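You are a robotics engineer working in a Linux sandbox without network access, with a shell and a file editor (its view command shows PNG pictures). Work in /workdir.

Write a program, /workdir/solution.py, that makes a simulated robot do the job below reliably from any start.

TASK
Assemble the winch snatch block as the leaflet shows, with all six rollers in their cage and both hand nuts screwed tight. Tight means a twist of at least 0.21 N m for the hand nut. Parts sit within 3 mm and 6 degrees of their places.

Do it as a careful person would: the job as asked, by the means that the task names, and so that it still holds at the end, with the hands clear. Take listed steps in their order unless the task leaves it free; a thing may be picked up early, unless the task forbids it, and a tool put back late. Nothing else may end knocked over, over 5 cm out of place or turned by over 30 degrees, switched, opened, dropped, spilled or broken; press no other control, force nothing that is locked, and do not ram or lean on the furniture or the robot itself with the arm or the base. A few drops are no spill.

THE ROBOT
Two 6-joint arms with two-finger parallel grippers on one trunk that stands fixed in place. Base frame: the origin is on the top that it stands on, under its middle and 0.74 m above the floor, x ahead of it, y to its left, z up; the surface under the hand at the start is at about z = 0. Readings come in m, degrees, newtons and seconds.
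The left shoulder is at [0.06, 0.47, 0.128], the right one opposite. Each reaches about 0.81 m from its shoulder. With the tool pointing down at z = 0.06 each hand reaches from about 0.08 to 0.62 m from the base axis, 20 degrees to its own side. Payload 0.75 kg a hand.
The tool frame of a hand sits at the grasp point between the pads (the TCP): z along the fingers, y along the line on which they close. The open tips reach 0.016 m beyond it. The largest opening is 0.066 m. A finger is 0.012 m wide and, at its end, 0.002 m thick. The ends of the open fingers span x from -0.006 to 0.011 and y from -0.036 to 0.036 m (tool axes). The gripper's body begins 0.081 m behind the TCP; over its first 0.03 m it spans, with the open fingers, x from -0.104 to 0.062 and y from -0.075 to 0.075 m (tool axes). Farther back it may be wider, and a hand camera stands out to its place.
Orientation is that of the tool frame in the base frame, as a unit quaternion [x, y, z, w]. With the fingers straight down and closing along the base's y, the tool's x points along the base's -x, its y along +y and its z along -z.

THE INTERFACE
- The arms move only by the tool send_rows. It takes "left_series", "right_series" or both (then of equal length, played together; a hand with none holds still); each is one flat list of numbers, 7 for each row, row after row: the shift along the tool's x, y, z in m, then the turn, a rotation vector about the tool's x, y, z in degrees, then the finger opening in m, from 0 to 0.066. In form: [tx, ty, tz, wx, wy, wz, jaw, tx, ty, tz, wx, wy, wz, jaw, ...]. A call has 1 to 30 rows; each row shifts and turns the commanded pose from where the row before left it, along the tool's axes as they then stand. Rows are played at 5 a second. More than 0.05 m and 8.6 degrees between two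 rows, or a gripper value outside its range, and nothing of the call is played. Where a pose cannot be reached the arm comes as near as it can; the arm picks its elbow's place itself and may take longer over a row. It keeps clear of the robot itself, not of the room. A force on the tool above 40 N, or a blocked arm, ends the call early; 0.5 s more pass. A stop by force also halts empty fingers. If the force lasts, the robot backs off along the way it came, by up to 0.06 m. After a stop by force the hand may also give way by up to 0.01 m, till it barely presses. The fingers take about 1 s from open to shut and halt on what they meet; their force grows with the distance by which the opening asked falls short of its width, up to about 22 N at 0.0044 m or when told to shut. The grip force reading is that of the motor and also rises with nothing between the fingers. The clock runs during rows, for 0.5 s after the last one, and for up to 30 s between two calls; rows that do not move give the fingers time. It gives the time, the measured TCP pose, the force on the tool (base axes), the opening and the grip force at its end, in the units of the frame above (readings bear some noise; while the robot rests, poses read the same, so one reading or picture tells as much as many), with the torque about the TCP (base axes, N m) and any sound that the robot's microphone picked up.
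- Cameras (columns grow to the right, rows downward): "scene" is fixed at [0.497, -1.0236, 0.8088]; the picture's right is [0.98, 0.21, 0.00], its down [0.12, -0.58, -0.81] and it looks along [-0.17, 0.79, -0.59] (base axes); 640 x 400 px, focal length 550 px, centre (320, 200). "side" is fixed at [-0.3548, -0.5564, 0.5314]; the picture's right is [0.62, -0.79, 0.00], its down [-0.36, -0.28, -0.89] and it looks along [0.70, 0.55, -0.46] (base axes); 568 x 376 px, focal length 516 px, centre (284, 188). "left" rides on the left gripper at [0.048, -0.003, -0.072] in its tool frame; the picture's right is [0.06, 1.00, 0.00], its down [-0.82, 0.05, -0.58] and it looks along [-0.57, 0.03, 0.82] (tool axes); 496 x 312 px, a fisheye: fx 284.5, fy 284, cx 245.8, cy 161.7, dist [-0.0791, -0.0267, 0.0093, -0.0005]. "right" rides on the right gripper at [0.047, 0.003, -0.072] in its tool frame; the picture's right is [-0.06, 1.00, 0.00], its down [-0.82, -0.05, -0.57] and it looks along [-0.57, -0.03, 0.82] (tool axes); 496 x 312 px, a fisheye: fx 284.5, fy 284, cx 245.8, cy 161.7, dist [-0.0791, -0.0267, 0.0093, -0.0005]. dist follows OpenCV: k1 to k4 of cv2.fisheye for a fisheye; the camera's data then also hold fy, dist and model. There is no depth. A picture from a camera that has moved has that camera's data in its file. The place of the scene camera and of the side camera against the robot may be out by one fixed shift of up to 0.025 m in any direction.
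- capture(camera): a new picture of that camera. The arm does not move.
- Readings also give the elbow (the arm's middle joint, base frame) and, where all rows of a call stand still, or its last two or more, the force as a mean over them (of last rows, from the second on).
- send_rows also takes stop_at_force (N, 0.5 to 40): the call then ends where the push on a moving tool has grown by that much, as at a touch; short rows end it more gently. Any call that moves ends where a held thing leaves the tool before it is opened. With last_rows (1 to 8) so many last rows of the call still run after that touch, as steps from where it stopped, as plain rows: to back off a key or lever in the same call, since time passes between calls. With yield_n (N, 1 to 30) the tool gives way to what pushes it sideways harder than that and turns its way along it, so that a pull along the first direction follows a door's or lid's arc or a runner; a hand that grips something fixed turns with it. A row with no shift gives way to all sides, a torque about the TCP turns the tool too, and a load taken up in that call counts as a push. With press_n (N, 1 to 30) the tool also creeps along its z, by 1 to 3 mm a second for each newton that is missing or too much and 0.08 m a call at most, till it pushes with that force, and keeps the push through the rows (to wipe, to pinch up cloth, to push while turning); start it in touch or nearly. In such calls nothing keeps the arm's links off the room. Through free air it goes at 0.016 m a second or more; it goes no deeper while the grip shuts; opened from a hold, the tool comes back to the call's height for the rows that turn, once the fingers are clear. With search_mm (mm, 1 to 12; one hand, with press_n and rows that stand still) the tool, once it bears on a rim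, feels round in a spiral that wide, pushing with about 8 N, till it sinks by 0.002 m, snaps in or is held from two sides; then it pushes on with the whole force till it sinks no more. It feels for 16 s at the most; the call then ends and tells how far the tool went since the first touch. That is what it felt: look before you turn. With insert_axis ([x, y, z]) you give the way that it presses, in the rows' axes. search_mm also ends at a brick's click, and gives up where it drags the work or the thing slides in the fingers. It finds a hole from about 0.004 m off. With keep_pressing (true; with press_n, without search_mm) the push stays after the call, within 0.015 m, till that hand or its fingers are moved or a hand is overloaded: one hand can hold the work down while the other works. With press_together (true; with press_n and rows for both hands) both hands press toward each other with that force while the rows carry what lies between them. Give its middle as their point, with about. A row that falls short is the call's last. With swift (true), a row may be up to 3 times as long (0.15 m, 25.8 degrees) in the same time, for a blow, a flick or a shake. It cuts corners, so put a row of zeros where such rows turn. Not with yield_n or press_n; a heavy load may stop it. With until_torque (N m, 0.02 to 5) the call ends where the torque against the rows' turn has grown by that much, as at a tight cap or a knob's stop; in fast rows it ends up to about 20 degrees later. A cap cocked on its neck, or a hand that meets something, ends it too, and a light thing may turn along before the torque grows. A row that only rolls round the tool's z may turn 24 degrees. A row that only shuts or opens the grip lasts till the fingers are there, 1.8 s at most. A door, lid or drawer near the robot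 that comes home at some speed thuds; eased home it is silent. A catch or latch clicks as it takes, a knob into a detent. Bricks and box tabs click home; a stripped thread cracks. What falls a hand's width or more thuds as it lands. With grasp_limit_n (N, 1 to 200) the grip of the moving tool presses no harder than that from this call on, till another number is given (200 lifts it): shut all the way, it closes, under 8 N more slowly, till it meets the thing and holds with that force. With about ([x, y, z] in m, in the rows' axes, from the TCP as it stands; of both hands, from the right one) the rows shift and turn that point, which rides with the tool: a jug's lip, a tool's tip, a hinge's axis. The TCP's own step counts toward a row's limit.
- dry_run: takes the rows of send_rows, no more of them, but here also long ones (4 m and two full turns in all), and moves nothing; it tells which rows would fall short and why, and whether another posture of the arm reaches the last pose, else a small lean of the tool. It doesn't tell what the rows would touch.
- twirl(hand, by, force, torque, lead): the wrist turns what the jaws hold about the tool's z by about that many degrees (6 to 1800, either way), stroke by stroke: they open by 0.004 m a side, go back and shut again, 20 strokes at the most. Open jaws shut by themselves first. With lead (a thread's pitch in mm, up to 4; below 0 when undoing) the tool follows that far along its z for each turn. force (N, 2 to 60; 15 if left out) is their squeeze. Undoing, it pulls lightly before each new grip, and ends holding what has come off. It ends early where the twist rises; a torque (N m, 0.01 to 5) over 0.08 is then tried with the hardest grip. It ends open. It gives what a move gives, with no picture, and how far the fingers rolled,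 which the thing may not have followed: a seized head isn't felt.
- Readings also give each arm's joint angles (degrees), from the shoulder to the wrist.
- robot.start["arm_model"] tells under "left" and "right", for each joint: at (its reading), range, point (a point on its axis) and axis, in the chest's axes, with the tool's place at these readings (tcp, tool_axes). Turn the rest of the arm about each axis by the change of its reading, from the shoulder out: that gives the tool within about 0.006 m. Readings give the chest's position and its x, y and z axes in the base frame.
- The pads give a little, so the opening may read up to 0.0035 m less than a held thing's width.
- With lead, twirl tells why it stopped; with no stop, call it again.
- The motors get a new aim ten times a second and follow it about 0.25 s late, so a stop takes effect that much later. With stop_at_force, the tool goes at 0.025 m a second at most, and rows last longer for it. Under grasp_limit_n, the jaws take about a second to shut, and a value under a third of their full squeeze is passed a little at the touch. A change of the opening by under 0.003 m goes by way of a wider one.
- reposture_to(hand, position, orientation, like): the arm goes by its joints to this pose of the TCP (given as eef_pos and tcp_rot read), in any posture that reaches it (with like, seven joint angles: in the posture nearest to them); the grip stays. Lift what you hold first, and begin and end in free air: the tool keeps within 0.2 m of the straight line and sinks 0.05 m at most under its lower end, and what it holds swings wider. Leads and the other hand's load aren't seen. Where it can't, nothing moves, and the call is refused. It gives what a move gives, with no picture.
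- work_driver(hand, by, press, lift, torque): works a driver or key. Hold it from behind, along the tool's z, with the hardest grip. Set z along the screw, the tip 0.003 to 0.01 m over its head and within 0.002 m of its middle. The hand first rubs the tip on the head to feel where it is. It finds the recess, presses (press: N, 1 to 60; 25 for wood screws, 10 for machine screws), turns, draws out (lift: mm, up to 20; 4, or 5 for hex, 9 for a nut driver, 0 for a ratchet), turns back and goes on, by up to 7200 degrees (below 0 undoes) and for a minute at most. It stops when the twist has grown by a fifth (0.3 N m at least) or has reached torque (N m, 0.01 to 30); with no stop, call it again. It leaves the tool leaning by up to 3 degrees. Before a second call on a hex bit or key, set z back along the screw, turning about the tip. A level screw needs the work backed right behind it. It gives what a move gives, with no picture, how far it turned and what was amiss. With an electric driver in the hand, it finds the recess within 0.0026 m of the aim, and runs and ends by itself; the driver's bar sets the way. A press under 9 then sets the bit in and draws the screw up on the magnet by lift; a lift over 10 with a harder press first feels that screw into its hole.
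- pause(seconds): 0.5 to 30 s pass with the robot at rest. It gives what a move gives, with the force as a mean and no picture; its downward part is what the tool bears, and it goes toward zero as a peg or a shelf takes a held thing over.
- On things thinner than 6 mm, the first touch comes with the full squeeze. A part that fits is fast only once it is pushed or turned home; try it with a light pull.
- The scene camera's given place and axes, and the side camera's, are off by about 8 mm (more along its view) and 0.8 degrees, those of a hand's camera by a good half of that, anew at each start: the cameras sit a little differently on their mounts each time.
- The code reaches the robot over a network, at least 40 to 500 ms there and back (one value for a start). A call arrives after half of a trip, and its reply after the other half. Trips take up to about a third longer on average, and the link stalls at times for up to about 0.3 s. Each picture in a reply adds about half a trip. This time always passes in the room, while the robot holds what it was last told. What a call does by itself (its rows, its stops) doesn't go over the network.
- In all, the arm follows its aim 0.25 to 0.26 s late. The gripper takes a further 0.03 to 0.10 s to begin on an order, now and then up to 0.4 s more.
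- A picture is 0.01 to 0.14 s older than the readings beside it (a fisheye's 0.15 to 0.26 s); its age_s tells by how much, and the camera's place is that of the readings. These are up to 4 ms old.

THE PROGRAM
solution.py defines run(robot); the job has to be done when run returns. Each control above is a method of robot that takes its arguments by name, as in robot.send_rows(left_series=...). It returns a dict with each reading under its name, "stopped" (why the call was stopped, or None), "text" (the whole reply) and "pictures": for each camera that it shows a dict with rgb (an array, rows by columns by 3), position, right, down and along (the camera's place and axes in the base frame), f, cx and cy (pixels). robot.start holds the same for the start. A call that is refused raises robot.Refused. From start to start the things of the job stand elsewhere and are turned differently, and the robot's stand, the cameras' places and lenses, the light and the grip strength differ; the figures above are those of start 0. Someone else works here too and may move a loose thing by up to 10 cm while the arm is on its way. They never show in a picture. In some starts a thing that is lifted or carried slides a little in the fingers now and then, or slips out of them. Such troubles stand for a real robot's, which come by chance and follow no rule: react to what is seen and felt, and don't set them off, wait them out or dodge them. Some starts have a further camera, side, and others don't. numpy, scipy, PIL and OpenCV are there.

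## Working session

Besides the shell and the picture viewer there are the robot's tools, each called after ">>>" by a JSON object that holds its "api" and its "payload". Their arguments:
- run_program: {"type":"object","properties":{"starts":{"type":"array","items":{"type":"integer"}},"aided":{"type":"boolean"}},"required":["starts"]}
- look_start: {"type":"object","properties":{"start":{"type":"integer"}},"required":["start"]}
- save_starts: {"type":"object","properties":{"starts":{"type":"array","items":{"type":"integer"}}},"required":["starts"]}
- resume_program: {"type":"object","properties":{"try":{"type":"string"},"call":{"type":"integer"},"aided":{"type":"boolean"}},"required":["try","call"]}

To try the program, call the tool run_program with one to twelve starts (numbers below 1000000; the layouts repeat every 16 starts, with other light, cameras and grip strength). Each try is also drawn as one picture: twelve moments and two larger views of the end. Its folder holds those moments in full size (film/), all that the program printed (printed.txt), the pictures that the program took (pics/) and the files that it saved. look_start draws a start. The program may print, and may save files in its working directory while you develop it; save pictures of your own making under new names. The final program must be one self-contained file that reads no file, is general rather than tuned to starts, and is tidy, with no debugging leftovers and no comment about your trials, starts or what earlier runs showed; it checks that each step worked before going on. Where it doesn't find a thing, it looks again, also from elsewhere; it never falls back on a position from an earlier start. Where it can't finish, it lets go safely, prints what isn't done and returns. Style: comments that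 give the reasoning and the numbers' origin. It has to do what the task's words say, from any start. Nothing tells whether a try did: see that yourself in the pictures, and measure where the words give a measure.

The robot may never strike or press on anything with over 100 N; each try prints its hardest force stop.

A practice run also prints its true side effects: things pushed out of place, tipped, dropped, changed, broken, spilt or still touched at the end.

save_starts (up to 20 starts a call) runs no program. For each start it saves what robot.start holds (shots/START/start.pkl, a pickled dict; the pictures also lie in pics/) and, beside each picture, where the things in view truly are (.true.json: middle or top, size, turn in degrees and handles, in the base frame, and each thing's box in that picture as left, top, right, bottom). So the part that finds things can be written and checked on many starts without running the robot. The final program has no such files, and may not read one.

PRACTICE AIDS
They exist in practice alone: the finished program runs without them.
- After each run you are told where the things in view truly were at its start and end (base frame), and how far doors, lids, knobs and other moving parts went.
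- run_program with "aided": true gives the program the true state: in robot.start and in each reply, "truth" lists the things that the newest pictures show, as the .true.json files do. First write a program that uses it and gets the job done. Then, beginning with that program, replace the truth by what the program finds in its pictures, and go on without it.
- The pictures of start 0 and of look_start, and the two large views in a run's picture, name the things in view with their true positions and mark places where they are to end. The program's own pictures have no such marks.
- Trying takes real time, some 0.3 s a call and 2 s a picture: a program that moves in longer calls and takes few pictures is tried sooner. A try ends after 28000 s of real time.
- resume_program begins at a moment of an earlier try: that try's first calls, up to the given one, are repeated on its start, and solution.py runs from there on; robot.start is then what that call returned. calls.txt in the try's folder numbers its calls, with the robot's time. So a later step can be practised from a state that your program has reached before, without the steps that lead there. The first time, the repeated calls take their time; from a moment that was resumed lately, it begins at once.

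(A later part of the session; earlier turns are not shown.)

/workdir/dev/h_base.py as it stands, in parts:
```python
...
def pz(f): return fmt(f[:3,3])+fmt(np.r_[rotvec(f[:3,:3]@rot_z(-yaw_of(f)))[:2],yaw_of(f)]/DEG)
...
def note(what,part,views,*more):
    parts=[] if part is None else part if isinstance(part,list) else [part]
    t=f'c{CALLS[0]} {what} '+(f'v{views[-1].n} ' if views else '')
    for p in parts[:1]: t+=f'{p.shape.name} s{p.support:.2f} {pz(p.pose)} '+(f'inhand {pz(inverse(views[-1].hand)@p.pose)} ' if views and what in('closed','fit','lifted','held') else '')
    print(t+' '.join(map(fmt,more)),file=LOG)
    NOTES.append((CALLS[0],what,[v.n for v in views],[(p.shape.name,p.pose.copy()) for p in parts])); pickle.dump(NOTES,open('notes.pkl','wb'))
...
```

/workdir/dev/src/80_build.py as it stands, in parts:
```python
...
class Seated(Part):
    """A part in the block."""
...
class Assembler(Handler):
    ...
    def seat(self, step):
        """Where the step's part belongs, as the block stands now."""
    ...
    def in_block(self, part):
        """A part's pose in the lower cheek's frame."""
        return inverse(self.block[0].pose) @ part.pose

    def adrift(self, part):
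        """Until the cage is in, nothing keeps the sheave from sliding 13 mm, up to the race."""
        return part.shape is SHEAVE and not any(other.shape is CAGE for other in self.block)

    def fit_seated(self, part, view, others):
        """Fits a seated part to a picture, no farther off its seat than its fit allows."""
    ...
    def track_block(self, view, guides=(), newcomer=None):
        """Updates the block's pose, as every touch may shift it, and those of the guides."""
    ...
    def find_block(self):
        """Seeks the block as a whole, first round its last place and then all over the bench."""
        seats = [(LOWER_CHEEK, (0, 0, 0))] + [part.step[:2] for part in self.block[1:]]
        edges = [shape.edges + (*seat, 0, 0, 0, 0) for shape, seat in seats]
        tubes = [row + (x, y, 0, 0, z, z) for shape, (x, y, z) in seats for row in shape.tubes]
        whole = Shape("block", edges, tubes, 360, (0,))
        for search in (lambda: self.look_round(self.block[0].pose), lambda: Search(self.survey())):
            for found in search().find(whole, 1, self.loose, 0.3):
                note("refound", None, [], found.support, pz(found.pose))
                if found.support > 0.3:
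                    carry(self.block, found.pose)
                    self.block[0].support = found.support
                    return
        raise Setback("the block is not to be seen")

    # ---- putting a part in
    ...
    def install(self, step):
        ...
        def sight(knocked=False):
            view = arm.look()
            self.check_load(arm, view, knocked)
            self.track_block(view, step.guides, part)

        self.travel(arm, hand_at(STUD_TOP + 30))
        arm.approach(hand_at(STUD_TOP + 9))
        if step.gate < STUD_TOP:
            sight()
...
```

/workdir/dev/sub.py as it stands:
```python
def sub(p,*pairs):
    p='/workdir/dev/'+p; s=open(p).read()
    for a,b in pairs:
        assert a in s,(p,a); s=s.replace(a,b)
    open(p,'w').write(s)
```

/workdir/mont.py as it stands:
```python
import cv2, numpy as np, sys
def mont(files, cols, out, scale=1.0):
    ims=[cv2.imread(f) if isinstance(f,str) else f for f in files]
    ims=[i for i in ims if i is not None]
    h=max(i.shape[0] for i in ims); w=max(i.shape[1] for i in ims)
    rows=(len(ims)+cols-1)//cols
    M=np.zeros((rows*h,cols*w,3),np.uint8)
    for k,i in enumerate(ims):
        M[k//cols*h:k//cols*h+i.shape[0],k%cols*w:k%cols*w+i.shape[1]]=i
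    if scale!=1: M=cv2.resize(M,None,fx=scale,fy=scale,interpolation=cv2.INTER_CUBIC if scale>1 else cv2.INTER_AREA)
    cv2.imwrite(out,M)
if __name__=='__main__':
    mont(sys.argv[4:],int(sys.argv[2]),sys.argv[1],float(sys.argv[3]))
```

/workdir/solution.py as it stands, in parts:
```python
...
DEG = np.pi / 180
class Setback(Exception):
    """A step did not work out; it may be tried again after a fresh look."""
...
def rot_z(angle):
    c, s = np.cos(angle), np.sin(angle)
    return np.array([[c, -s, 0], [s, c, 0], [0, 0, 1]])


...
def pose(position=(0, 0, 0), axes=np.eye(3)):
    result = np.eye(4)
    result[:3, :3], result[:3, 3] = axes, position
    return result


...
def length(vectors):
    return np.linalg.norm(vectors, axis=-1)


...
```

```bash
cd /workdir && python3 dev/final.py && cp solution.py dev/final_027.txt; grep -n -i -E "note\(|truth|pickle|open\(|start [0-9]|trial|earlier|TODO|debug" solution.py; sed -n 1,34p solution.py; grep -n "def centre_sheave" -A 36 solution.py; grep -n "def track_block" -A 18 solution.py; grep -n "def restock" -A 20 solution.py
```

```text
2041 lines
359:# What parts an arm's readings from the truth, with the spread that each term may have.
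1809:            trials = [Seated(step, self.seat(step) @ pose(axes=rot_z(yaw * DEG)))
1811:            part = max(trials, key=lambda trial: self.fit_seated(trial, view, self.block))
"""Assembles the winch snatch block in the order of its leaflet.

The hand cameras survey the bench. Those pictures calibrate the arms, whose readings are
some millimetres and degrees off, and show where the parts lie. Each part is then sighted
from close by, picked up, measured in the fingers, lowered into its seat by feel, and looked
at there. The hand nuts are run down in strokes of the wrist until the twist is high enough.

Lengths are in mm and angles in radians; metres and degrees appear only at the robot's
interface. A pose is a 4 x 4 matrix in the base frame. The "hand" frame has its origin
between the fingertips, z up along the fingers, y along their closing line and x towards
the side that the hand's camera looks at, so an upright hand is a plain turn about z.
"""
import collections
import copy
import functools
import itertools
import time
from typing import NamedTuple

import cv2
import numpy as np
from scipy.spatial.transform import Rotation

DEG = np.pi / 180


class Setback(Exception):
    """A step did not work out; it may be tried again after a fresh look."""


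# ------------------------------------------------------------------------------ poses

def rot_z(angle):
    c, s = np.cos(angle), np.sin(angle)
1730:    def centre_sheave(self):
1731-        """Puts the sheave in anew if it is farther off than the cage's chamfer can right."""
1732-        for _ in range(3):
1733-            for sheave in filter(self.adrift, list(self.block)):
1734-                if length(self.in_block(sheave)[:2, 3]) < (1.8 if self.setbacks else 2.8):
1735-                    return
1736-                self.block.remove(sheave)
1737-                self.loose.append(sheave)
1738-            self.install(STEPS[1])
1739-
1740-    def install(self, step):
1741-        # A part that was lost over the block may have dropped into its very seat.
1742-        if self.setbacks and self.missing(step.shape):
1743-            part, heights = self.inspect(self.nearest_arm(self.seat(step)), step)
1744-            if heights[0] > max(0.4, 0.8 * heights.max()):
1745-                self.block.append(part)
1746-                return
1747-        if step.shape in (RACE, CAGE):
1748-            self.centre_sheave()
1749-        part = self.take(step.shape)
1750-        self.clear_seat(step, part)
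1751-        # A leaning hand reaches farther, but aims too poorly for a bore that fits a stud closely.
1752-        leans = np.array([0, -12, 12] if step.shape in (ROLLER, EYE) else [0]) * DEG
1753-        arm = self.fetch(part, raised(self.seat(step), 10), leans)
1754-        hold = inverse(arm.held)
1755-        # The part is let go at this height; where it can, it is pressed 1 mm onto its seat.
1756-        end = max(step.seat[2] - 1, step.tips + 5 * np.sin(tilt_of(hold)) - hold[2, 3])
1757-        place = raised(self.seat(step), end - step.seat[2])
1758-        best = self.best_allowed(arm, self.placings(arm, part, hold, place))
1759-        if not best:
1760-            raise Setback(f"there is no room to put the {part.shape.name} in")
1761-        arm.held = inverse(best[1]) @ place
1762-
1763-        def hand_at(height):
1764-            return raised(self.seat(step), height - step.seat[2]) @ inverse(arm.held)
1765-
1766-        def sight(knocked=False):
1678:    def track_block(self, view, guides=(), newcomer=None):
1679-        """Updates the block's pose, as every touch may shift it, and those of the guides."""
1680-        others = self.block + [newcomer] * bool(newcomer)
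1681-        for part in filter(self.adrift, self.block):
1682-            self.fit_seated(part, view, others)
1683-        joined = [part for part in self.block if not self.adrift(part)]
1684-        support = locate(joined, view, others, (4, 4, 0), spread(2, 0.05, 0.02, 2))
1685-        if support < FAINT:
1686-            raise Setback("the block is not where it was")
1687-        for part in joined:
1688-            if part.shape in guides:
1689-                self.fit_seated(part, view, others)
1690-
1691-    def find_block(self):
1692-        """Seeks the block as a whole, first round its last place and then all over the bench."""
1693-        seats = [(LOWER_CHEEK, (0, 0, 0))] + [part.step[:2] for part in self.block[1:]]
1694-        edges = [shape.edges + (*seat, 0, 0, 0, 0) for shape, seat in seats]
1695-        tubes = [row + (x, y, 0, 0, z, z) for shape, (x, y, z) in seats for row in shape.tubes]
1696-        whole = Shape("block", edges, tubes, 360, (0,))
1280:    def restock(self, search, height=2):
1281-        """Adds those of the missing parts that the search shows, upright or fallen over."""
1282-        sockets = [apply(pose(tray.position, rot_z(wrap(yaw_of(tray.pose), np.pi))), place)
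1283-                   for tray in self.trays for place in HOLDERS]
1284-        enough = SEEN - 0.012 * self.setbacks   # by the last attempt this is down to FAINT
1285-
1286-        def doubt(place):
1287-            sunken = place[2] < self.floor(place) - 3 * height
1288-            return sunken + 0.07 * sum(length((at - place)[:2]) < 8 for at in self.doubts + sockets)
1289-
1290-        for shape in (*KIT, *LYING.values()):
1291-            if self.missing(shape.upright):
1292-                found = search.find(shape, self.missing(shape.upright), self.loose + self.block,
1293-                                    height, doubt, dropped=bool(self.block and self.setbacks))
1294-                self.loose += [part for part in found if part.evidence > enough]
1295-
1296-    def take_stock(self):
1297-        """Calibrates both arms on a survey, and finds the trays and the parts in it."""
1298-        views = self.survey(self.whim())
1299-        for arm in self.arms:
1300-            fit_mount(arm, [view for view in views if view.arm is arm])
```

```bash
cd /workdir && cat > /tmp/e5.py <<'E'
from sub import sub
sub('src/80_build.py',
("""                    self.block[0].support = found.support
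""","""                    self.block[0].support = found.support
                    for sheave in filter(self.adrift, self.block):
                        sheave.pose = self.seat(sheave.step)
"""),
("""        for part in filter(self.adrift, self.block):
            self.fit_seated(part, view, others)
            note("adrift", None, [], part.support, pz(self.in_block(part)))
""","""        for sheave in filter(self.adrift, self.block):
            self.fit_seated(sheave, view, others)
            note("adrift", None, [], sheave.support, pz(self.in_block(sheave)))
"""),
("""        \"\"\"Puts the sheave in anew if it is farther off than the cage's chamfer can right.\"\"\"
""","""        \"\"\"Puts the sheave in anew if it is farther off than the cage's play and chamfer allow.

        That is 2.8 mm at best; after setbacks the limit narrows to what pictures can tell.
        \"\"\"
"""),
("if length(self.in_block(sheave)[:2, 3]) < (1.8 if self.setbacks else 2.8):","if self.off_centre(sheave) < max(2.8 - 0.5 * self.setbacks, 1.8):"),
("""    def adrift(self, part):
""","""    def off_centre(self, part):
        return length(self.in_block(part)[:2, 3])

    def adrift(self, part):
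"""),
("""            self.track_block(view, step.guides, part)

        self.travel""","""            self.track_block(view, step.guides, part)
            if any(self.off_centre(sheave) > 4.5 for sheave in filter(self.adrift, self.block)):
                raise Setback("the sheave has slid aside")

        self.travel"""),
("""            trials = [Seated(step, self.seat(step) @ pose(axes=rot_z(yaw * DEG)))
                      for yaw""","""            guesses = [Seated(step, self.seat(step) @ pose(axes=rot_z(yaw * DEG)))
                       for yaw"""),
("max(trials, key=lambda trial: self.fit_seated(trial, view","max(guesses, key=lambda guess: self.fit_seated(guess, view"),
("""    def install(self, step):
""","""    def install(self, step):
        \"\"\"Fetches the step's part, lowers it into its seat and checks that it is there.\"\"\"
"""))
E
./py /tmp/e5.py; dev/build.sh h_base.py h_asm.py; python3 dev/mock.py 016_start0 6 2>&1 | tail -3; python3 dev/final.py && cp solution.py dev/final_027.txt
```

```text
The snatch block is assembled, and both hand nuts are tight.
2052 lines
```

>>> {"api": "run_program", "payload": {"starts": [76,77,78,79,80,81,82,83,84,85,87,88]}}

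```text
start 76: the program ran to its end; ended at 2353 s after 1565 calls; force stops 0; side effects: none; picture: runs/027_start76/film.png
truly, at the start (base frame, m): lower cheek middle [0.394, 0.052, 0.031], turned -100.0 degrees; thrust washer middle [0.333, -0.133, 0.014], turned -90.0 degrees; thrust washer middle [0.333, -0.211, 0.014], turned -90.0 degrees; inner race middle [0.458, -0.191, 0.015], turned -101.0 degrees; rope sheave middle [0.303, 0.397, 0.015], turned -90.0 degrees; roller cage middle [0.197, 0.154, 0.01], turned -126.0 degrees; steel roller middle [0.503, 0.128, 0.01], turned 70.0 degrees; steel roller middle [0.27, -0.095, 0.014], turned 170.0 degrees; steel roller middle [0.502, -0.03, 0.01], turned 131.0 degrees; steel roller middle [0.175, -0.292, 0.01], turned 84.0 degrees; steel roller middle [0.48, -0.361, 0.01], turned -75.0 degrees; steel roller middle [0.462, -0.312, 0.014], turned 28.0 degrees; spacer bush middle [0.196, -0.15, 0.015], turned 115.0 degrees; anchor eye middle [0.568, -0.258, 0.008], turned -84.0 degrees; upper cheek middle [0.437, 0.354, 0.024], turned -90.0 degrees; hand nut middle [0.399, -0.238, 0.013], turned -139.0 degrees
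truly, at the end (base frame, m): lower cheek middle [0.373, 0.091, 0.031], turned -110.0 degrees; thrust washer middle [0.386, 0.128, 0.036], turned -79.0 degrees; thrust washer middle [0.387, 0.128, 0.01], turned -49.0 degrees; inner race middle [0.387, 0.128, 0.023], turned -31.0 degrees; rope sheave middle [0.386, 0.127, 0.023], turned -125.0 degrees; roller cage middle [0.387, 0.128, 0.022], turned -111.0 degrees; steel roller middle [0.366, 0.123, 0.023], turned -108.0 degrees; steel roller middle [0.372, 0.145, 0.023], turned -167.0 degrees; steel roller middle [0.408, 0.131, 0.023], turned 168.0 degrees; steel roller middle [0.379, 0.107, 0.024], turned 94.0 degrees; steel roller middle [0.395, 0.148, 0.023], turned 59.0 degrees; spacer bush middle [0.354, 0.039, 0.023], turned 130.0 degrees; anchor eye middle [0.342, 0.006, 0.015], turned -109.0 degrees; upper cheek middle [0.377, 0.1, 0.05], turned -110.0 degrees; hand nut middle [0.354, 0.039, 0.052], turned -146.0 degrees; hand nut middle [0.387, 0.128, 0.052], turned -63.0 degrees
Trying again, as the bush is not where it was.
The snatch block is assembled, and both hand nuts are tight.

start 77: the program ran to its end; ended at 1891 s after 1416 calls; force stops 0; side effects: none; picture: runs/027_start77/film.png
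truly, at the start (base frame, m): lower cheek middle [0.357, 0.1, 0.031], turned 3.0 degrees; thrust washer middle [0.333, -0.133, 0.014], turned -90.0 degrees; thrust washer middle [0.333, -0.211, 0.014], turned -90.0 degrees; inner race middle [0.18, -0.318, 0.011], turned 56.0 degrees; rope sheave middle [0.182, 0.173, 0.011], turned 6.0 degrees; roller cage middle [0.299, 0.434, 0.014], turned -51.0 degrees; steel roller middle [0.338, -0.054, 0.01], turned -80.0 degrees; steel roller middle [0.223, -0.148, 0.01], turned -55.0 degrees; steel roller middle [0.194, 0.062, 0.01], turned -57.0 degrees; steel roller middle [0.423, 0.009, 0.01], turned -140.0 degrees; steel roller middle [0.191, -0.116, 0.01], turned -45.0 degrees; steel roller middle [0.257, -0.073, 0.01], turned -142.0 degrees; spacer bush middle [0.528, -0.186, 0.015], turned 16.0 degrees; anchor eye middle [0.469, -0.206, 0.012], turned -90.0 degrees; upper cheek middle [0.413, 0.277, 0.024], turned 10.0 degrees; hand nut middle [0.304, -0.348, 0.009], turned -65.0 degrees
truly, at the end (base frame, m): lower cheek middle [0.357, 0.1, 0.031], turned 3.0 degrees; thrust washer middle [0.317, 0.099, 0.01], turned -87.0 degrees; thrust washer middle [0.318, 0.098, 0.036], turned -57.0 degrees; inner race middle [0.318, 0.098, 0.023], turned 107.0 degrees; rope sheave middle [0.318, 0.099, 0.023], turned 23.0 degrees; roller cage middle [0.318, 0.098, 0.022], turned -118.0 degrees; steel roller middle [0.34, 0.098, 0.024], turned -23.0 degrees; steel roller middle [0.308, 0.079, 0.023], turned 5.0 degrees; steel roller middle [0.308, 0.117, 0.023], turned -39.0 degrees; steel roller middle [0.33, 0.117, 0.024], turned 159.0 degrees; steel roller middle [0.33, 0.08, 0.023], turned -31.0 degrees; steel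 roller middle [0.296, 0.098, 0.023], turned 134.0 degrees; spacer bush middle [0.413, 0.103, 0.023], turned 17.0 degrees; anchor eye middle [0.449, 0.105, 0.015], turned 3.0 degrees; upper cheek middle [0.348, 0.099, 0.05], turned 3.0 degrees; hand nut middle [0.413, 0.103, 0.052], turned -80.0 degrees
The snatch block is assembled, and both hand nuts are tight.

start 78: the program ran to its end; ended at 2402 s after 1435 calls; force stops 0; side effects: none; picture: runs/027_start78/film.png
truly, at the start (base frame, m): lower cheek middle [0.318, 0.13, 0.031], turned 176.0 degrees; thrust washer middle [0.333, -0.133, 0.014], turned -90.0 degrees; thrust washer middle [0.333, -0.211, 0.014], turned -90.0 degrees; inner race middle [0.315, -0.067, 0.011], turned 173.0 degrees; rope sheave middle [0.302, 0.415, 0.015], turned -91.0 degrees; roller cage middle [0.266, 0.312, 0.014], turned -11.0 degrees; steel roller middle [0.315, -0.404, 0.01], turned -71.0 degrees; steel roller middle [0.098, -0.144, 0.01], turned 161.0 degrees; steel roller middle [0.188, -0.097, 0.01], turned -8.0 degrees; steel roller middle [0.217, -0.006, 0.01], turned -15.0 degrees; steel roller middle [0.465, -0.063, 0.006], turned -176.0 degrees; steel roller middle [0.444, -0.158, 0.014], turned -81.0 degrees; spacer bush middle [0.403, -0.199, 0.019], turned -87.0 degrees; anchor eye middle [0.463, -0.258, 0.012], turned 93.0 degrees; upper cheek middle [0.436, 0.371, 0.024], turned -91.0 degrees; hand nut middle [0.421, -0.419, 0.009], turned -164.0 degrees
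truly, at the end (base frame, m): lower cheek middle [0.318, 0.132, 0.031], turned 176.0 degrees; thrust washer middle [0.357, 0.129, 0.01], turned -80.0 degrees; thrust washer middle [0.357, 0.129, 0.036], turned -65.0 degrees; inner race middle [0.357, 0.129, 0.023], turned -132.0 degrees; rope sheave middle [0.357, 0.128, 0.023], turned -141.0 degrees; roller cage middle [0.357, 0.129, 0.022], turned -67.0 degrees; steel roller middle [0.344, 0.11, 0.023], turned -68.0 degrees; steel roller middle [0.379, 0.126, 0.023], turned 55.0 degrees; steel roller middle [0.348, 0.149, 0.023], turned -23.0 degrees; steel roller middle [0.37, 0.147, 0.023], turned 48.0 degrees; steel roller middle [0.365, 0.109, 0.023], turned -1.0 degrees; spacer bush middle [0.261, 0.136, 0.023], turned -3.0 degrees; anchor eye middle [0.225, 0.14, 0.015], turned 174.0 degrees; upper cheek middle [0.327, 0.131, 0.05], turned 175.0 degrees; hand nut middle [0.262, 0.136, 0.052], turned -90.0 degrees; hand nut middle [0.357, 0.129, 0.052], turned -95.0 degrees
The snatch block is assembled, and both hand nuts are tight.

start 79: the program ran to its end; ended at 1900 s after 1517 calls; force stops 0; side effects: none; picture: runs/027_start79/film.png
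truly, at the start (base frame, m): lower cheek middle [0.32, 0.109, 0.031], turned -89.0 degrees; thrust washer middle [0.333, -0.133, 0.014], turned -90.0 degrees; thrust washer middle [0.333, -0.211, 0.014], turned -90.0 degrees; inner race middle [0.324, -0.376, 0.011], turned 37.0 degrees; rope sheave middle [0.297, 0.339, 0.015], turned -14.0 degrees; roller cage middle [0.194, 0.182, 0.01], turned -178.0 degrees; steel roller middle [0.592, -0.199, 0.01], turned -138.0 degrees; steel roller middle [0.204, -0.184, 0.01], turned -9.0 degrees; steel roller middle [0.5, -0.365, 0.01], turned -163.0 degrees; steel roller middle [0.309, -0.261, 0.014], turned 89.0 degrees; steel roller middle [0.223, 0.01, 0.01], turned -165.0 degrees; steel roller middle [0.142, -0.246, 0.01], turned 0.0 degrees; spacer bush middle [0.278, -0.055, 0.015], turned -83.0 degrees; anchor eye middle [0.434, -0.159, 0.012], turned -116.0 degrees; upper cheek middle [0.487, 0.374, 0.024], turned 0.0 degrees; hand nut middle [0.266, -0.387, 0.009], turned -100.0 degrees
truly, at the end (base frame, m): lower cheek middle [0.319, 0.108, 0.031], turned -89.0 degrees; thrust washer middle [0.319, 0.148, 0.01], turned -75.0 degrees; thrust washer middle [0.319, 0.147, 0.036], turned -14.0 degrees; inner race middle [0.319, 0.147, 0.023], turned 45.0 degrees; rope sheave middle [0.319, 0.148, 0.023], turned -43.0 degrees; roller cage middle [0.319, 0.147, 0.022], turned -149.0 degrees; steel roller middle [0.319, 0.17, 0.023], turned -170.0 degrees; steel roller middle [0.3, 0.159, 0.023], turned -55.0 degrees; steel roller middle [0.338, 0.16, 0.023], turned -120.0 degrees; steel roller middle [0.338, 0.137, 0.023], turned -121.0 degrees; steel roller middle [0.32, 0.126, 0.024], turned -8.0 degrees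; spacer bush middle [0.32, 0.052, 0.023], turned -108.0 degrees; anchor eye middle [0.32, 0.016, 0.015], turned -90.0 degrees; upper cheek middle [0.319, 0.117, 0.05], turned -89.0 degrees; hand nut middle [0.319, 0.147, 0.052], turned -41.0 degrees; hand nut middle [0.32, 0.052, 0.052], turned -124.0 degrees
Trying again, as the inner race is not where it was.
The snatch block is assembled, and both hand nuts are tight.

start 80: the program ran to its end; ended at 1710 s after 1314 calls; force stops 0; side effects: none; picture: runs/027_start80/film.png
truly, at the start (base frame, m): lower cheek middle [0.198, 0.082, 0.031], turned -149.0 degrees; thrust washer middle [0.333, -0.133, 0.014], turned -90.0 degrees; thrust washer middle [0.333, -0.211, 0.014], turned -90.0 degrees; inner race middle [0.492, -0.219, 0.015], turned 173.0 degrees; rope sheave middle [0.303, 0.397, 0.015], turned -90.0 degrees; roller cage middle [0.421, 0.13, 0.01], turned 149.0 degrees; steel roller middle [0.456, -0.124, 0.014], turned -21.0 degrees; steel roller middle [0.321, -0.062, 0.01], turned -143.0 degrees; steel roller middle [0.322, -0.307, 0.014], turned 67.0 degrees; steel roller middle [0.196, -0.268, 0.01], turned -83.0 degrees; steel roller middle [0.222, -0.065, 0.01], turned -144.0 degrees; steel roller middle [0.299, -0.36, 0.01], turned -139.0 degrees; spacer bush middle [0.134, -0.269, 0.015], turned -171.0 degrees; anchor eye middle [0.12, -0.16, 0.008], turned -143.0 degrees; upper cheek middle [0.437, 0.354, 0.024], turned -90.0 degrees; hand nut middle [0.57, -0.202, 0.009], turned 167.0 degrees
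truly, at the end (base frame, m): lower cheek middle [0.198, 0.081, 0.031], turned -149.0 degrees; thrust washer middle [0.232, 0.101, 0.036], turned -90.0 degrees; thrust washer middle [0.231, 0.102, 0.01], turned -30.0 degrees; inner race middle [0.231, 0.101, 0.023], turned -157.0 degrees; rope sheave middle [0.232, 0.101, 0.023], turned -133.0 degrees; roller cage middle [0.231, 0.102, 0.022], turned 90.0 degrees; steel roller middle [0.212, 0.112, 0.024], turned 57.0 degrees; steel roller middle [0.25, 0.113, 0.023], turned 158.0 degrees; steel roller middle [0.212, 0.09, 0.024], turned 18.0 degrees; steel roller middle [0.25, 0.09, 0.023], turned -13.0 degrees; steel roller middle [0.231, 0.124, 0.023], turned -154.0 degrees; spacer bush middle [0.15, 0.053, 0.023], turned -167.0 degrees; anchor eye middle [0.119, 0.035, 0.015], turned -150.0 degrees; upper cheek middle [0.206, 0.085, 0.05], turned -149.0 degrees; hand nut middle [0.15, 0.053, 0.052], turned -6.0 degrees; hand nut middle [0.232, 0.101, 0.052], turned 123.0 degrees
The snatch block is assembled, and both hand nuts are tight.

start 81: the program ran to its end; ended at 1332 s after 877 calls; force stops 0; side effects: none; picture: runs/027_start81/film.png
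truly, at the start (base frame, m): lower cheek middle [0.242, 0.11, 0.031], turned 14.0 degrees; thrust washer middle [0.333, -0.133, 0.014], turned -90.0 degrees; thrust washer middle [0.333, -0.211, 0.014], turned -90.0 degrees; inner race middle [0.625, -0.188, 0.011], turned 90.0 degrees; rope sheave middle [0.3, 0.401, 0.015], turned -91.0 degrees; roller cage middle [0.445, 0.144, 0.01], turned -150.0 degrees; steel roller middle [0.493, -0.127, 0.014], turned -105.0 degrees; steel roller middle [0.404, -0.247, 0.014], turned 69.0 degrees; steel roller middle [0.179, -0.279, 0.01], turned 33.0 degrees; steel roller middle [0.456, -0.004, 0.01], turned -126.0 degrees; steel roller middle [0.303, -0.057, 0.01], turned -43.0 degrees; steel roller middle [0.187, -0.369, 0.01], turned 76.0 degrees; spacer bush middle [0.628, -0.258, 0.015], turned 166.0 degrees; anchor eye middle [0.469, -0.206, 0.012], turned -90.0 degrees; upper cheek middle [0.434, 0.357, 0.024], turned -91.0 degrees; hand nut middle [0.442, 0.048, 0.009], turned 16.0 degrees
truly, at the end (base frame, m): lower cheek middle [0.242, 0.11, 0.031], turned 14.0 degrees; thrust washer middle [0.333, -0.133, 0.014], turned -90.0 degrees; thrust washer middle [0.204, 0.1, 0.01], turned -61.0 degrees; inner race middle [0.68, -0.175, 0.011], turned 85.0 degrees; rope sheave middle [0.204, 0.1, 0.023], turned -137.0 degrees; roller cage middle [0.445, 0.144, 0.01], turned -150.0 degrees; steel roller middle [0.493, -0.127, 0.014], turned -105.0 degrees; steel roller middle [0.404, -0.247, 0.014], turned 69.0 degrees; steel roller middle [0.179, -0.279, 0.01], turned 33.0 degrees; steel roller middle [0.456, -0.004, 0.01], turned -126.0 degrees; steel roller middle [0.303, -0.057, 0.01], turned -43.0 degrees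; steel roller middle [0.187, -0.369, 0.01], turned 76.0 degrees; spacer bush middle [0.628, -0.258, 0.015], turned 166.0 degrees; anchor eye middle [0.469, -0.206, 0.012], turned -90.0 degrees; upper cheek middle [0.434, 0.357, 0.024], turned -91.0 degrees; hand nut middle [0.442, 0.048, 0.009], turned 16.0 degrees
Trying again, as the inner race is not where it was.
Trying again, as there is no way to grip the inner race.
Trying again, as there is no way to grip the inner race.
Trying again, as there is no way to grip the inner race.
Trying again, as no inner race is to be seen.
Trying again, as no inner race is to be seen.
Trying again, as no inner race is to be seen.
Stopped, as there is no way to grip the inner race. Not done: put in the inner race, put in the cage, put in the roller, put in the roller, put in the roller, put in the roller, put in the roller, put in the roller, put in the washer, put in the bush, put in the eye, centre the eye, put in the upper cheek, put in the hand nut, tighten the hand nut, put in the hand nut, tighten the hand nut, check the first nut.

start 82: the program ran to its end; ended at 1635 s after 1403 calls; force stops 0; side effects: none; picture: runs/027_start82/film.png
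truly, at the start (base frame, m): lower cheek middle [0.301, 0.083, 0.031], turned -100.0 degrees; thrust washer middle [0.333, -0.133, 0.014], turned -90.0 degrees; thrust washer middle [0.333, -0.211, 0.014], turned -90.0 degrees; inner race middle [0.43, -0.034, 0.011], turned 90.0 degrees; rope sheave middle [0.291, 0.385, 0.015], turned -89.0 degrees; roller cage middle [0.451, 0.102, 0.01], turned 83.0 degrees; steel roller middle [0.574, -0.237, 0.01], turned -124.0 degrees; steel roller middle [0.485, -0.301, 0.014], turned -4.0 degrees; steel roller middle [0.197, -0.131, 0.01], turned 97.0 degrees; steel roller middle [0.181, 0.055, 0.01], turned 176.0 degrees; steel roller middle [0.228, -0.157, 0.01], turned -6.0 degrees; steel roller middle [0.326, -0.379, 0.01], turned 169.0 degrees; spacer bush middle [0.418, 0.177, 0.015], turned 161.0 degrees; anchor eye middle [0.469, -0.206, 0.012], turned -90.0 degrees; upper cheek middle [0.504, 0.371, 0.024], turned -1.0 degrees; hand nut middle [0.176, -0.276, 0.009], turned -124.0 degrees
truly, at the end (base frame, m): lower cheek middle [0.3, 0.083, 0.031], turned -100.0 degrees; thrust washer middle [0.307, 0.122, 0.036], turned -100.0 degrees; thrust washer middle [0.307, 0.121, 0.01], turned -40.0 degrees; inner race middle [0.306, 0.122, 0.023], turned 95.0 degrees; rope sheave middle [0.307, 0.121, 0.023], turned -114.0 degrees; roller cage middle [0.307, 0.121, 0.022], turned 80.0 degrees; steel roller middle [0.323, 0.107, 0.024], turned -32.0 degrees; steel roller middle [0.29, 0.136, 0.023], turned 4.0 degrees; steel roller middle [0.327, 0.13, 0.023], turned -104.0 degrees; steel roller middle [0.285, 0.114, 0.024], turned -80.0 degrees; steel roller middle [0.309, 0.144, 0.023], turned -127.0 degrees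; spacer bush middle [0.291, 0.028, 0.023], turned 138.0 degrees; anchor eye middle [0.285, -0.007, 0.015], turned -100.0 degrees; upper cheek middle [0.302, 0.092, 0.05], turned -100.0 degrees; hand nut middle [0.291, 0.028, 0.052], turned -91.0 degrees; hand nut middle [0.307, 0.122, 0.052], turned -52.0 degrees
The snatch block is assembled, and both hand nuts are tight.

start 83: the program ran to its end; ended at 1719 s after 1397 calls; force stops 0; side effects: none; picture: runs/027_start83/film.png
truly, at the start (base frame, m): lower cheek middle [0.335, 0.09, 0.031], turned -91.0 degrees; thrust washer middle [0.333, -0.133, 0.014], turned -90.0 degrees; thrust washer middle [0.333, -0.211, 0.014], turned -90.0 degrees; inner race middle [0.478, -0.018, 0.011], turned -174.0 degrees; rope sheave middle [0.297, 0.342, 0.015], turned -89.0 degrees; roller cage middle [0.213, 0.106, 0.01], turned -101.0 degrees; steel roller middle [0.445, 0.106, 0.01], turned 69.0 degrees; steel roller middle [0.462, -0.311, 0.014], turned -32.0 degrees; steel roller middle [0.224, -0.013, 0.01], turned 63.0 degrees; steel roller middle [0.33, -0.286, 0.014], turned 121.0 degrees; steel roller middle [0.324, -0.315, 0.014], turned -41.0 degrees; steel roller middle [0.192, -0.092, 0.01], turned -38.0 degrees; spacer bush middle [0.467, -0.1, 0.019], turned -101.0 degrees; anchor eye middle [0.457, -0.191, 0.012], turned -136.0 degrees; upper cheek middle [0.429, 0.366, 0.024], turned -89.0 degrees; hand nut middle [0.471, 0.061, 0.009], turned 110.0 degrees
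truly, at the end (base frame, m): lower cheek middle [0.335, 0.09, 0.031], turned -91.0 degrees; thrust washer middle [0.335, 0.129, 0.01], turned -61.0 degrees; thrust washer middle [0.336, 0.129, 0.036], turned -61.0 degrees; inner race middle [0.336, 0.129, 0.023], turned -148.0 degrees; rope sheave middle [0.337, 0.128, 0.023], turned -105.0 degrees; roller cage middle [0.336, 0.129, 0.022], turned -91.0 degrees; steel roller middle [0.336, 0.106, 0.024], turned 41.0 degrees; steel roller middle [0.317, 0.14, 0.023], turned 30.0 degrees; steel roller middle [0.357, 0.139, 0.023], turned 146.0 degrees; steel roller middle [0.355, 0.118, 0.023], turned 176.0 degrees; steel roller middle [0.337, 0.151, 0.023], turned 6.0 degrees; steel roller middle [0.317, 0.118, 0.024], turned -5.0 degrees; spacer bush middle [0.333, 0.035, 0.023], turned -1.0 degrees; anchor eye middle [0.333, -0.001, 0.015], turned -91.0 degrees; upper cheek middle [0.335, 0.099, 0.05], turned -91.0 degrees; hand nut middle [0.336, 0.129, 0.052], turned 137.0 degrees
Trying again, as the washer is not where it was.
The snatch block is assembled, and both hand nuts are tight.

start 84: the program ran to its end; ended at 1828 s after 1450 calls; force stops 0; side effects: none; picture: runs/027_start84/film.png
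truly, at the start (base frame, m): lower cheek middle [0.32, 0.095, 0.031], turned -90.0 degrees; thrust washer middle [0.333, -0.133, 0.014], turned -90.0 degrees; thrust washer middle [0.333, -0.211, 0.014], turned -90.0 degrees; inner race middle [0.427, -0.371, 0.011], turned 40.0 degrees; rope sheave middle [0.296, 0.358, 0.015], turned 8.0 degrees; roller cage middle [0.179, 0.214, 0.01], turned -107.0 degrees; steel roller middle [0.487, -0.049, 0.01], turned -133.0 degrees; steel roller middle [0.489, -0.292, 0.014], turned 54.0 degrees; steel roller middle [0.35, -0.339, 0.01], turned 103.0 degrees; steel roller middle [0.174, -0.244, 0.01], turned 168.0 degrees; steel roller middle [0.227, 0.07, 0.01], turned -167.0 degrees; steel roller middle [0.134, -0.22, 0.01], turned 92.0 degrees; spacer bush middle [0.414, 0.106, 0.015], turned 75.0 degrees; anchor eye middle [0.324, -0.05, 0.008], turned -179.0 degrees; upper cheek middle [0.484, 0.396, 0.024], turned -20.0 degrees; hand nut middle [0.491, 0.024, 0.009], turned 81.0 degrees
truly, at the end (base frame, m): lower cheek middle [0.32, 0.095, 0.031], turned -90.0 degrees; thrust washer middle [0.32, 0.134, 0.036], turned -74.0 degrees; thrust washer middle [0.32, 0.133, 0.01], turned 0.0 degrees; inner race middle [0.32, 0.134, 0.023], turned 100.0 degrees; rope sheave middle [0.319, 0.133, 0.023], turned -21.0 degrees; roller cage middle [0.32, 0.133, 0.022], turned -90.0 degrees; steel roller middle [0.339, 0.144, 0.023], turned -156.0 degrees; steel roller middle [0.3, 0.144, 0.023], turned 132.0 degrees; spacer bush middle [0.32, 0.039, 0.023], turned 58.0 degrees; anchor eye middle [0.319, 0.003, 0.015], turned -92.0 degrees; upper cheek middle [0.32, 0.104, 0.05], turned -90.0 degrees; hand nut middle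 [0.32, 0.134, 0.052], turned 46.0 degrees; hand nut middle [0.32, 0.039, 0.052], turned -128.0 degrees; orange t-shirt middle [0.331, 0.574, 0.036], its own corners (two of the hem, then the upper outer ends) [[0.253, 0.62, 0.006], [0.422, 0.627, 0.007], [0.383, 0.587, 0.006], [0.305, 0.568, 0.005]], the middle of its top edge [0.419, 0.539, 0.017], 18% lying open; sheave tray middle [0.375, 0.352, 0.006], turned -90.0 degrees; t-shirt basket middle [0.33, 0.662, 0.03], turned -180.0 degrees
The snatch block is assembled, and both hand nuts are tight.

start 85: the program ran to its end; ended at 1745 s after 1545 calls; force stops 0; side effects: none; picture: runs/027_start85/film.png
truly, at the start (base frame, m): lower cheek middle [0.252, 0.107, 0.031], turned -165.0 degrees; thrust washer middle [0.333, -0.133, 0.014], turned -90.0 degrees; thrust washer middle [0.333, -0.211, 0.014], turned -90.0 degrees; inner race middle [0.403, -0.382, 0.011], turned -133.0 degrees; rope sheave middle [0.298, 0.394, 0.015], turned -91.0 degrees; roller cage middle [0.451, 0.033, 0.01], turned 173.0 degrees; steel roller middle [0.46, -0.044, 0.01], turned 143.0 degrees; steel roller middle [0.109, -0.356, 0.01], turned -140.0 degrees; steel roller middle [0.314, -0.359, 0.01], turned -49.0 degrees; steel roller middle [0.198, -0.036, 0.01], turned 145.0 degrees; steel roller middle [0.456, -0.288, 0.014], turned 134.0 degrees; steel roller middle [0.392, -0.119, 0.014], turned 136.0 degrees; spacer bush middle [0.585, -0.204, 0.015], turned -29.0 degrees; anchor eye middle [0.471, -0.164, 0.012], turned -98.0 degrees; upper cheek middle [0.432, 0.349, 0.024], turned -91.0 degrees; hand nut middle [0.217, -0.212, 0.009], turned -66.0 degrees
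truly, at the end (base frame, m): lower cheek middle [0.251, 0.107, 0.031], turned -166.0 degrees; thrust washer middle [0.289, 0.117, 0.036], turned -106.0 degrees; thrust washer middle [0.289, 0.117, 0.01], turned 14.0 degrees; inner race middle [0.289, 0.117, 0.023], turned 3.0 degrees; rope sheave middle [0.289, 0.116, 0.023], turned -122.0 degrees; spacer bush middle [0.197, 0.093, 0.023], turned 176.0 degrees; anchor eye middle [0.162, 0.084, 0.015], turned -165.0 degrees; upper cheek middle [0.26, 0.109, 0.05], turned -166.0 degrees; hand nut middle [0.197, 0.093, 0.052], turned 23.0 degrees; hand nut middle [0.289, 0.116, 0.052], turned -121.0 degrees; orange t-shirt middle [0.331, 0.574, 0.036], its own corners (two of the hem, then the upper outer ends) [[0.253, 0.62, 0.006], [0.422, 0.627, 0.007], [0.383, 0.587, 0.006], [0.305, 0.568, 0.005]], the middle of its top edge [0.419, 0.539, 0.017], 18% lying open; sheave tray middle [0.37, 0.348, 0.006], turned -91.0 degrees; t-shirt basket middle [0.33, 0.662, 0.03], turned -180.0 degrees; green t-shirt middle [0.319, 0.729, 0.041], its own corners (two of the hem, then the upper outer ends) [[0.422, 0.729, 0.006], [0.289, 0.746, 0.006], [0.295, 0.674, 0.005], [0.355, 0.748, 0.024]], the middle of its top edge [0.394, 0.722, 0.023], 16% lying open; roller tray middle [0.375, -0.205, 0.006], turned -90.0 degrees
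Trying again, as the roller is not where it was.
The snatch block is assembled, and both hand nuts are tight.

start 87: the program ran to its end; ended at 1533 s after 1328 calls; force stops 0; side effects: none; picture: runs/027_start87/film.png
truly, at the start (base frame, m): lower cheek middle [0.192, 0.103, 0.031], turned 172.0 degrees; thrust washer middle [0.333, -0.133, 0.014], turned -90.0 degrees; thrust washer middle [0.333, -0.211, 0.014], turned -90.0 degrees; inner race middle [0.434, -0.002, 0.011], turned -168.0 degrees; rope sheave middle [0.305, 0.41, 0.015], turned -90.0 degrees; roller cage middle [0.203, 0.25, 0.01], turned 95.0 degrees; steel roller middle [0.297, -0.377, 0.01], turned -129.0 degrees; steel roller middle [0.48, 0.017, 0.01], turned -28.0 degrees; steel roller middle [0.201, -0.413, 0.01], turned -71.0 degrees; steel roller middle [0.24, -0.381, 0.01], turned -34.0 degrees; steel roller middle [0.26, -0.054, 0.01], turned 176.0 degrees; steel roller middle [0.495, -0.118, 0.014], turned 5.0 degrees; spacer bush middle [0.341, -0.071, 0.015], turned -171.0 degrees; anchor eye middle [0.451, -0.23, 0.012], turned 151.0 degrees; upper cheek middle [0.439, 0.367, 0.024], turned -90.0 degrees; hand nut middle [0.478, -0.357, 0.009], turned 104.0 degrees
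truly, at the end (base frame, m): lower cheek middle [0.192, 0.103, 0.031], turned 172.0 degrees; thrust washer middle [0.231, 0.097, 0.01], turned -83.0 degrees; thrust washer middle [0.231, 0.097, 0.036], turned -38.0 degrees; inner race middle [0.231, 0.097, 0.023], turned -146.0 degrees; rope sheave middle [0.232, 0.097, 0.023], turned -128.0 degrees; roller cage middle [0.231, 0.097, 0.022], turned 54.0 degrees; steel roller middle [0.24, 0.077, 0.023], turned -56.0 degrees; steel roller middle [0.245, 0.116, 0.023], turned 134.0 degrees; steel roller middle [0.221, 0.117, 0.023], turned -111.0 degrees; steel roller middle [0.253, 0.095, 0.023], turned -112.0 degrees; steel roller middle [0.218, 0.08, 0.023], turned 98.0 degrees; spacer bush middle [0.137, 0.112, 0.023], turned -170.0 degrees; anchor eye middle [0.101, 0.116, 0.015], turned 172.0 degrees; upper cheek middle [0.201, 0.102, 0.05], turned 172.0 degrees; hand nut middle [0.137, 0.111, 0.052], turned 90.0 degrees; hand nut middle [0.231, 0.097, 0.052], turned -5.0 degrees
Trying again, as the roller is not where it was.
The snatch block is assembled, and both hand nuts are tight.

start 88: the program ran to its end; ended at 1596 s after 1379 calls; force stops 0; side effects: none; picture: runs/027_start88/film.png
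truly, at the start (base frame, m): lower cheek middle [0.274, 0.104, 0.031], turned -1.0 degrees; thrust washer middle [0.333, -0.133, 0.014], turned -90.0 degrees; thrust washer middle [0.333, -0.211, 0.014], turned -90.0 degrees; inner race middle [0.119, -0.257, 0.011], turned -67.0 degrees; rope sheave middle [0.303, 0.397, 0.015], turned -90.0 degrees; roller cage middle [0.326, 0.276, 0.014], turned 21.0 degrees; steel roller middle [0.197, -0.017, 0.01], turned 93.0 degrees; steel roller middle [0.197, -0.185, 0.01], turned 94.0 degrees; steel roller middle [0.432, -0.101, 0.014], turned -127.0 degrees; steel roller middle [0.072, -0.219, 0.01], turned -2.0 degrees; steel roller middle [0.489, -0.116, 0.014], turned 38.0 degrees; steel roller middle [0.148, -0.119, 0.01], turned 163.0 degrees; spacer bush middle [0.454, 0.034, 0.015], turned 104.0 degrees; anchor eye middle [0.446, -0.256, 0.012], turned 140.0 degrees; upper cheek middle [0.437, 0.354, 0.024], turned -90.0 degrees; hand nut middle [0.323, -0.048, 0.009], turned -124.0 degrees
truly, at the end (base frame, m): lower cheek middle [0.274, 0.103, 0.031], turned -1.0 degrees; thrust washer middle [0.234, 0.104, 0.036], turned -106.0 degrees; thrust washer middle [0.234, 0.104, 0.01], turned -16.0 degrees; inner race middle [0.234, 0.104, 0.023], turned 8.0 degrees; rope sheave middle [0.234, 0.104, 0.023], turned -137.0 degrees; roller cage middle [0.234, 0.105, 0.022], turned 2.0 degrees; steel roller middle [0.223, 0.123, 0.023], turned 110.0 degrees; steel roller middle [0.211, 0.104, 0.023], turned 67.0 degrees; steel roller middle [0.247, 0.086, 0.023], turned -106.0 degrees; steel roller middle [0.245, 0.124, 0.023], turned -168.0 degrees; steel roller middle [0.224, 0.084, 0.023], turned 120.0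 degrees; steel roller middle [0.256, 0.104, 0.024], turned -115.0 degrees; spacer bush middle [0.33, 0.103, 0.023], turned 86.0 degrees; anchor eye middle [0.365, 0.102, 0.015], turned -1.0 degrees; upper cheek middle [0.265, 0.103, 0.05], turned -1.0 degrees; hand nut middle [0.33, 0.103, 0.052], turned -129.0 degrees
The snatch block is assembled, and both hand nuts are tight.
```

```bash
cd /workdir; grep -n capture runs/027_start81/calls.txt | sed -n 38,52p | cut -c1-60 | tr '\n' ';'; cat dev/raw.py; sed -n 1,118p dev/src/20_arm.py
```

```text
222:222 330.9 s capture;229:229 341.9 s capture;235:235 347.7 s capture;240:240 353.0 s capture;245:245 358.1 s capture;250:250 363.2 s capture;255:255 368.1 s capture;261:261 381.8 s capture;266:266 387.1 s capture;271:271 392.2 s capture;276:276 397.4 s capture;281:281 402.7 s capture;287:287 418.3 s capture;291:291 422.7 s capture;295:295 427.3 s capture;# raw.py RUN cols scale call... : montage of a tidy run's own pictures (by call number in calls.txt)
import sys,glob,cv2,re; sys.path.insert(0,'/workdir')
from mont import mont
def pics(run):
    d='/workdir/runs/'+run
    calls=[int(l.split()[0]) for l in open(d+'/calls.txt') if 'capture' in l]
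    fs=sorted((f for f in glob.glob(d+'/pics/*.png') if not f.split('/')[-1].startswith('000')),key=lambda f:int(f.split('/')[-1].split('_')[0]))
    return dict(zip(calls,fs))
if __name__=='__main__':
    P=pics(sys.argv[1]); ims=[]
    for n in map(int,sys.argv[4:]):
        im=cv2.imread(P[n])[20:280,106:386].copy(); cv2.putText(im,str(n),(5,15),0,.5,(0,255,255),1); ims.append(im)
    mont(ims,int(sys.argv[2]),'/workdir/v/a.png',float(sys.argv[3]))
# ------------------------------------------------------------------------------- arms

# The hand frame in the tool frame; the fingertips' middle was triangulated from pictures.
HAND = pose((3.45, 0, 16), np.diag([-1.0, 1.0, -1.0]))
OPEN = 66.0
FULL_ROLL = 166 * DEG   # either way; the wrist's stops are at 175 degrees
# How far each joint trails its command, either way, before friction lets it move. These are
# three quarters of what was measured, as too much would make a joint jump when it reverses.
SLACK = np.array([0.12, 0.4, 0.3, 0.1, 0.1, 0.1]) * DEG
# A joint counts as reversed in full once it has to go back by twice this.
REVERSAL = np.array([0.03, 0.07, 0.06, 0.05, 0.05, 0.05]) * DEG

# What parts an arm's readings from the truth, with the spread that each term may have.
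# These terms account for the camera's true pose to about 0.3 mm and 0.1 degrees.
OFFSET, FLEX, SHIFT, LEAN, MOUNT = (slice(0, 6), slice(6, 10), slice(10, 13),
                                    slice(13, 15), slice(15, 18))
ERROR_SPREAD = np.r_[np.array([1.2, 0.5, 0.5, 3.5, 3.5, 1.5]) * DEG,  # joint zeros
                     np.array([0.1, 0.15, 0.3, 0.3]) * DEG,           # bending per N m
                     4, 4, 5, 0.5 * DEG, 0.5 * DEG,                   # the arm's foot
                     np.full(3, 0.35 * DEG)]                          # camera on its mount


class Linkage:
    """One arm's six joints: waist, shoulder, elbow, forearm roll, wrist pitch and roll."""

    def __init__(self, start, side):
        model = start["arm_model"][side]
        points = np.array(model["point"]) * 1000
        self.shoulder = points[1] + np.array(start["chest position"]) * 1000
        upper = points[3] - points[1]
        self.links = length([upper, points[5] - points[3],
                             np.array(model["tcp"]) * 1000 - points[5]])
        # The upper arm is cranked: the elbow lies ahead of where the shoulder's angle points.
        ahead = np.cross(model["axis"][1], (0, 0, 1))
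        self.crank = np.arctan2(upper @ ahead, upper[2]) - model["at"][1] * DEG
        self.limits = np.delete(model["range"], 2, axis=0) * DEG
        self.errors = np.zeros(len(ERROR_SPREAD))
        self.mid_bench = self.joints(pose((300, self.shoulder[1] / 3, 60)))

    def chain(self, q):
        """The hand's pose, and each joint's axis and a point on it."""
        waist = rot_z(q[0])
        elbow = self.shoulder + self.links[0] * waist @ rot_y(q[1] + self.crank)[:, 2]
        forearm = waist @ rot_y(q[1] + q[2]) @ rot_z(q[3])
        wrist = elbow + self.links[1] * forearm[:, 2]
        tool = forearm @ rot_y(q[4]) @ rot_z(q[5])
        axes = [waist[:, 2], waist[:, 1], waist[:, 1], forearm[:, 2], forearm[:, 1], tool[:, 2]]
        points = [self.shoulder, self.shoulder, elbow, wrist, wrist, wrist]
        return (pose(wrist + self.links[2] * tool[:, 2], tool) @ HAND,
                np.array(axes), np.array(points))

    def joints(self, hand):
        """Inverse of chain(); a pose out of reach gives a stretched elbow."""
        tool = hand @ inverse(HAND)
        wrist = tool[:3, 3] - self.links[2] * tool[:3, 2] - self.shoulder
        a, b = self.links[:2]
        bend = np.arccos(np.clip((wrist @ wrist - a * a - b * b) / (2 * a * b), -1, 1))
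        waist = np.arctan2(wrist[1], wrist[0])
        upper = (np.arctan2(length(wrist[:2]), wrist[2])
                 - np.arctan2(b * np.sin(bend), a + b * np.cos(bend)))
        rest = (rot_z(waist) @ rot_y(upper + bend)).T @ tool[:3, :3]
        return np.array([waist, upper - self.crank, bend + self.crank,
                         np.arctan2(rest[1, 2], rest[0, 2]), tilt_of(rest),
                         np.arctan2(rest[2, 1], -rest[2, 0])])

    def _weight_torques(self, q):
        """The torques in N m on the four middle joints, at about 8 N a link."""
        hand, axes, points = self.chain(q)
        middles = [(points[1] + points[2]) / 2, (points[2] + points[3]) / 2,
                   apply(hand, (0, 0, 125))]
        levers = np.array([sum(m - points[j] for m in middles[min(j, 3) - 1:])
                           for j in range(1, 5)])
        return 0.008 * (axes[1:5, 1] * levers[:, 0] - axes[1:5, 0] * levers[:, 1])

    def lag(self, q, sense):
        """How far the joints trail their command when they are driven in this sense.

        The shoulder also sags, and rubs harder, with its load; a fit over the whole reach.
        """
        load = self._weight_torques(q)[0]
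        return SLACK * sense + np.eye(6)[1] * (1.0 - (0.235 - 0.075 * sense[1]) * load) * DEG

    def _misreading(self, q, errors):
        """True minus read joint angles: a false zero, and bending under the arm's weight."""
        return errors[OFFSET] + np.r_[0, errors[FLEX] * self._weight_torques(q), 0]

    def _footing(self, errors):
        """Misplacement of the whole arm, such that SHIFT is the hand's error at mid-bench."""
        q = self.mid_bench
        bent = self.chain(q + self._misreading(q, errors))[0][:3, 3]
        lean = rot(np.r_[errors[LEAN], 0])
        return pose(self.chain(q)[0][:3, 3] + errors[SHIFT] - lean @ bent, lean)

    def true_pose(self, q, errors=None):
        errors = self.errors if errors is None else errors
        return self._footing(errors) @ self.chain(q + self._misreading(q, errors))[0]

    def readings_at(self, hand):
        """The joint readings at which the hand truly has this pose."""
        q = self.joints(inverse(self._footing(self.errors)) @ hand)
        return q - self._misreading(q - self.errors[OFFSET], self.errors)

    def reaches(self, hand, least_bend=20 * DEG):
        """A nearly straight elbow counts as out of reach: friction rules the arm there."""
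        q = self.readings_at(hand)
        spare = np.minimum(q - self.limits[:, 0], self.limits[:, 1] - q)
        return q[2] - self.crank > least_bend and q[4] > 12 * DEG and spare.min() > 5 * DEG


class Arm:
    """Moves one hand to true poses, making up for the friction in its joints."""

    def __init__(self, robot, side):
        self.robot, self.side = robot, side
        self.linkage = Linkage(robot.start, side)
        self._take(robot.start)
        self.mount = inverse(self.read) @ camera_pose(robot.start["pictures"][side])
        self.aim = self.read        # the commanded pose, in the terms of the readings
```

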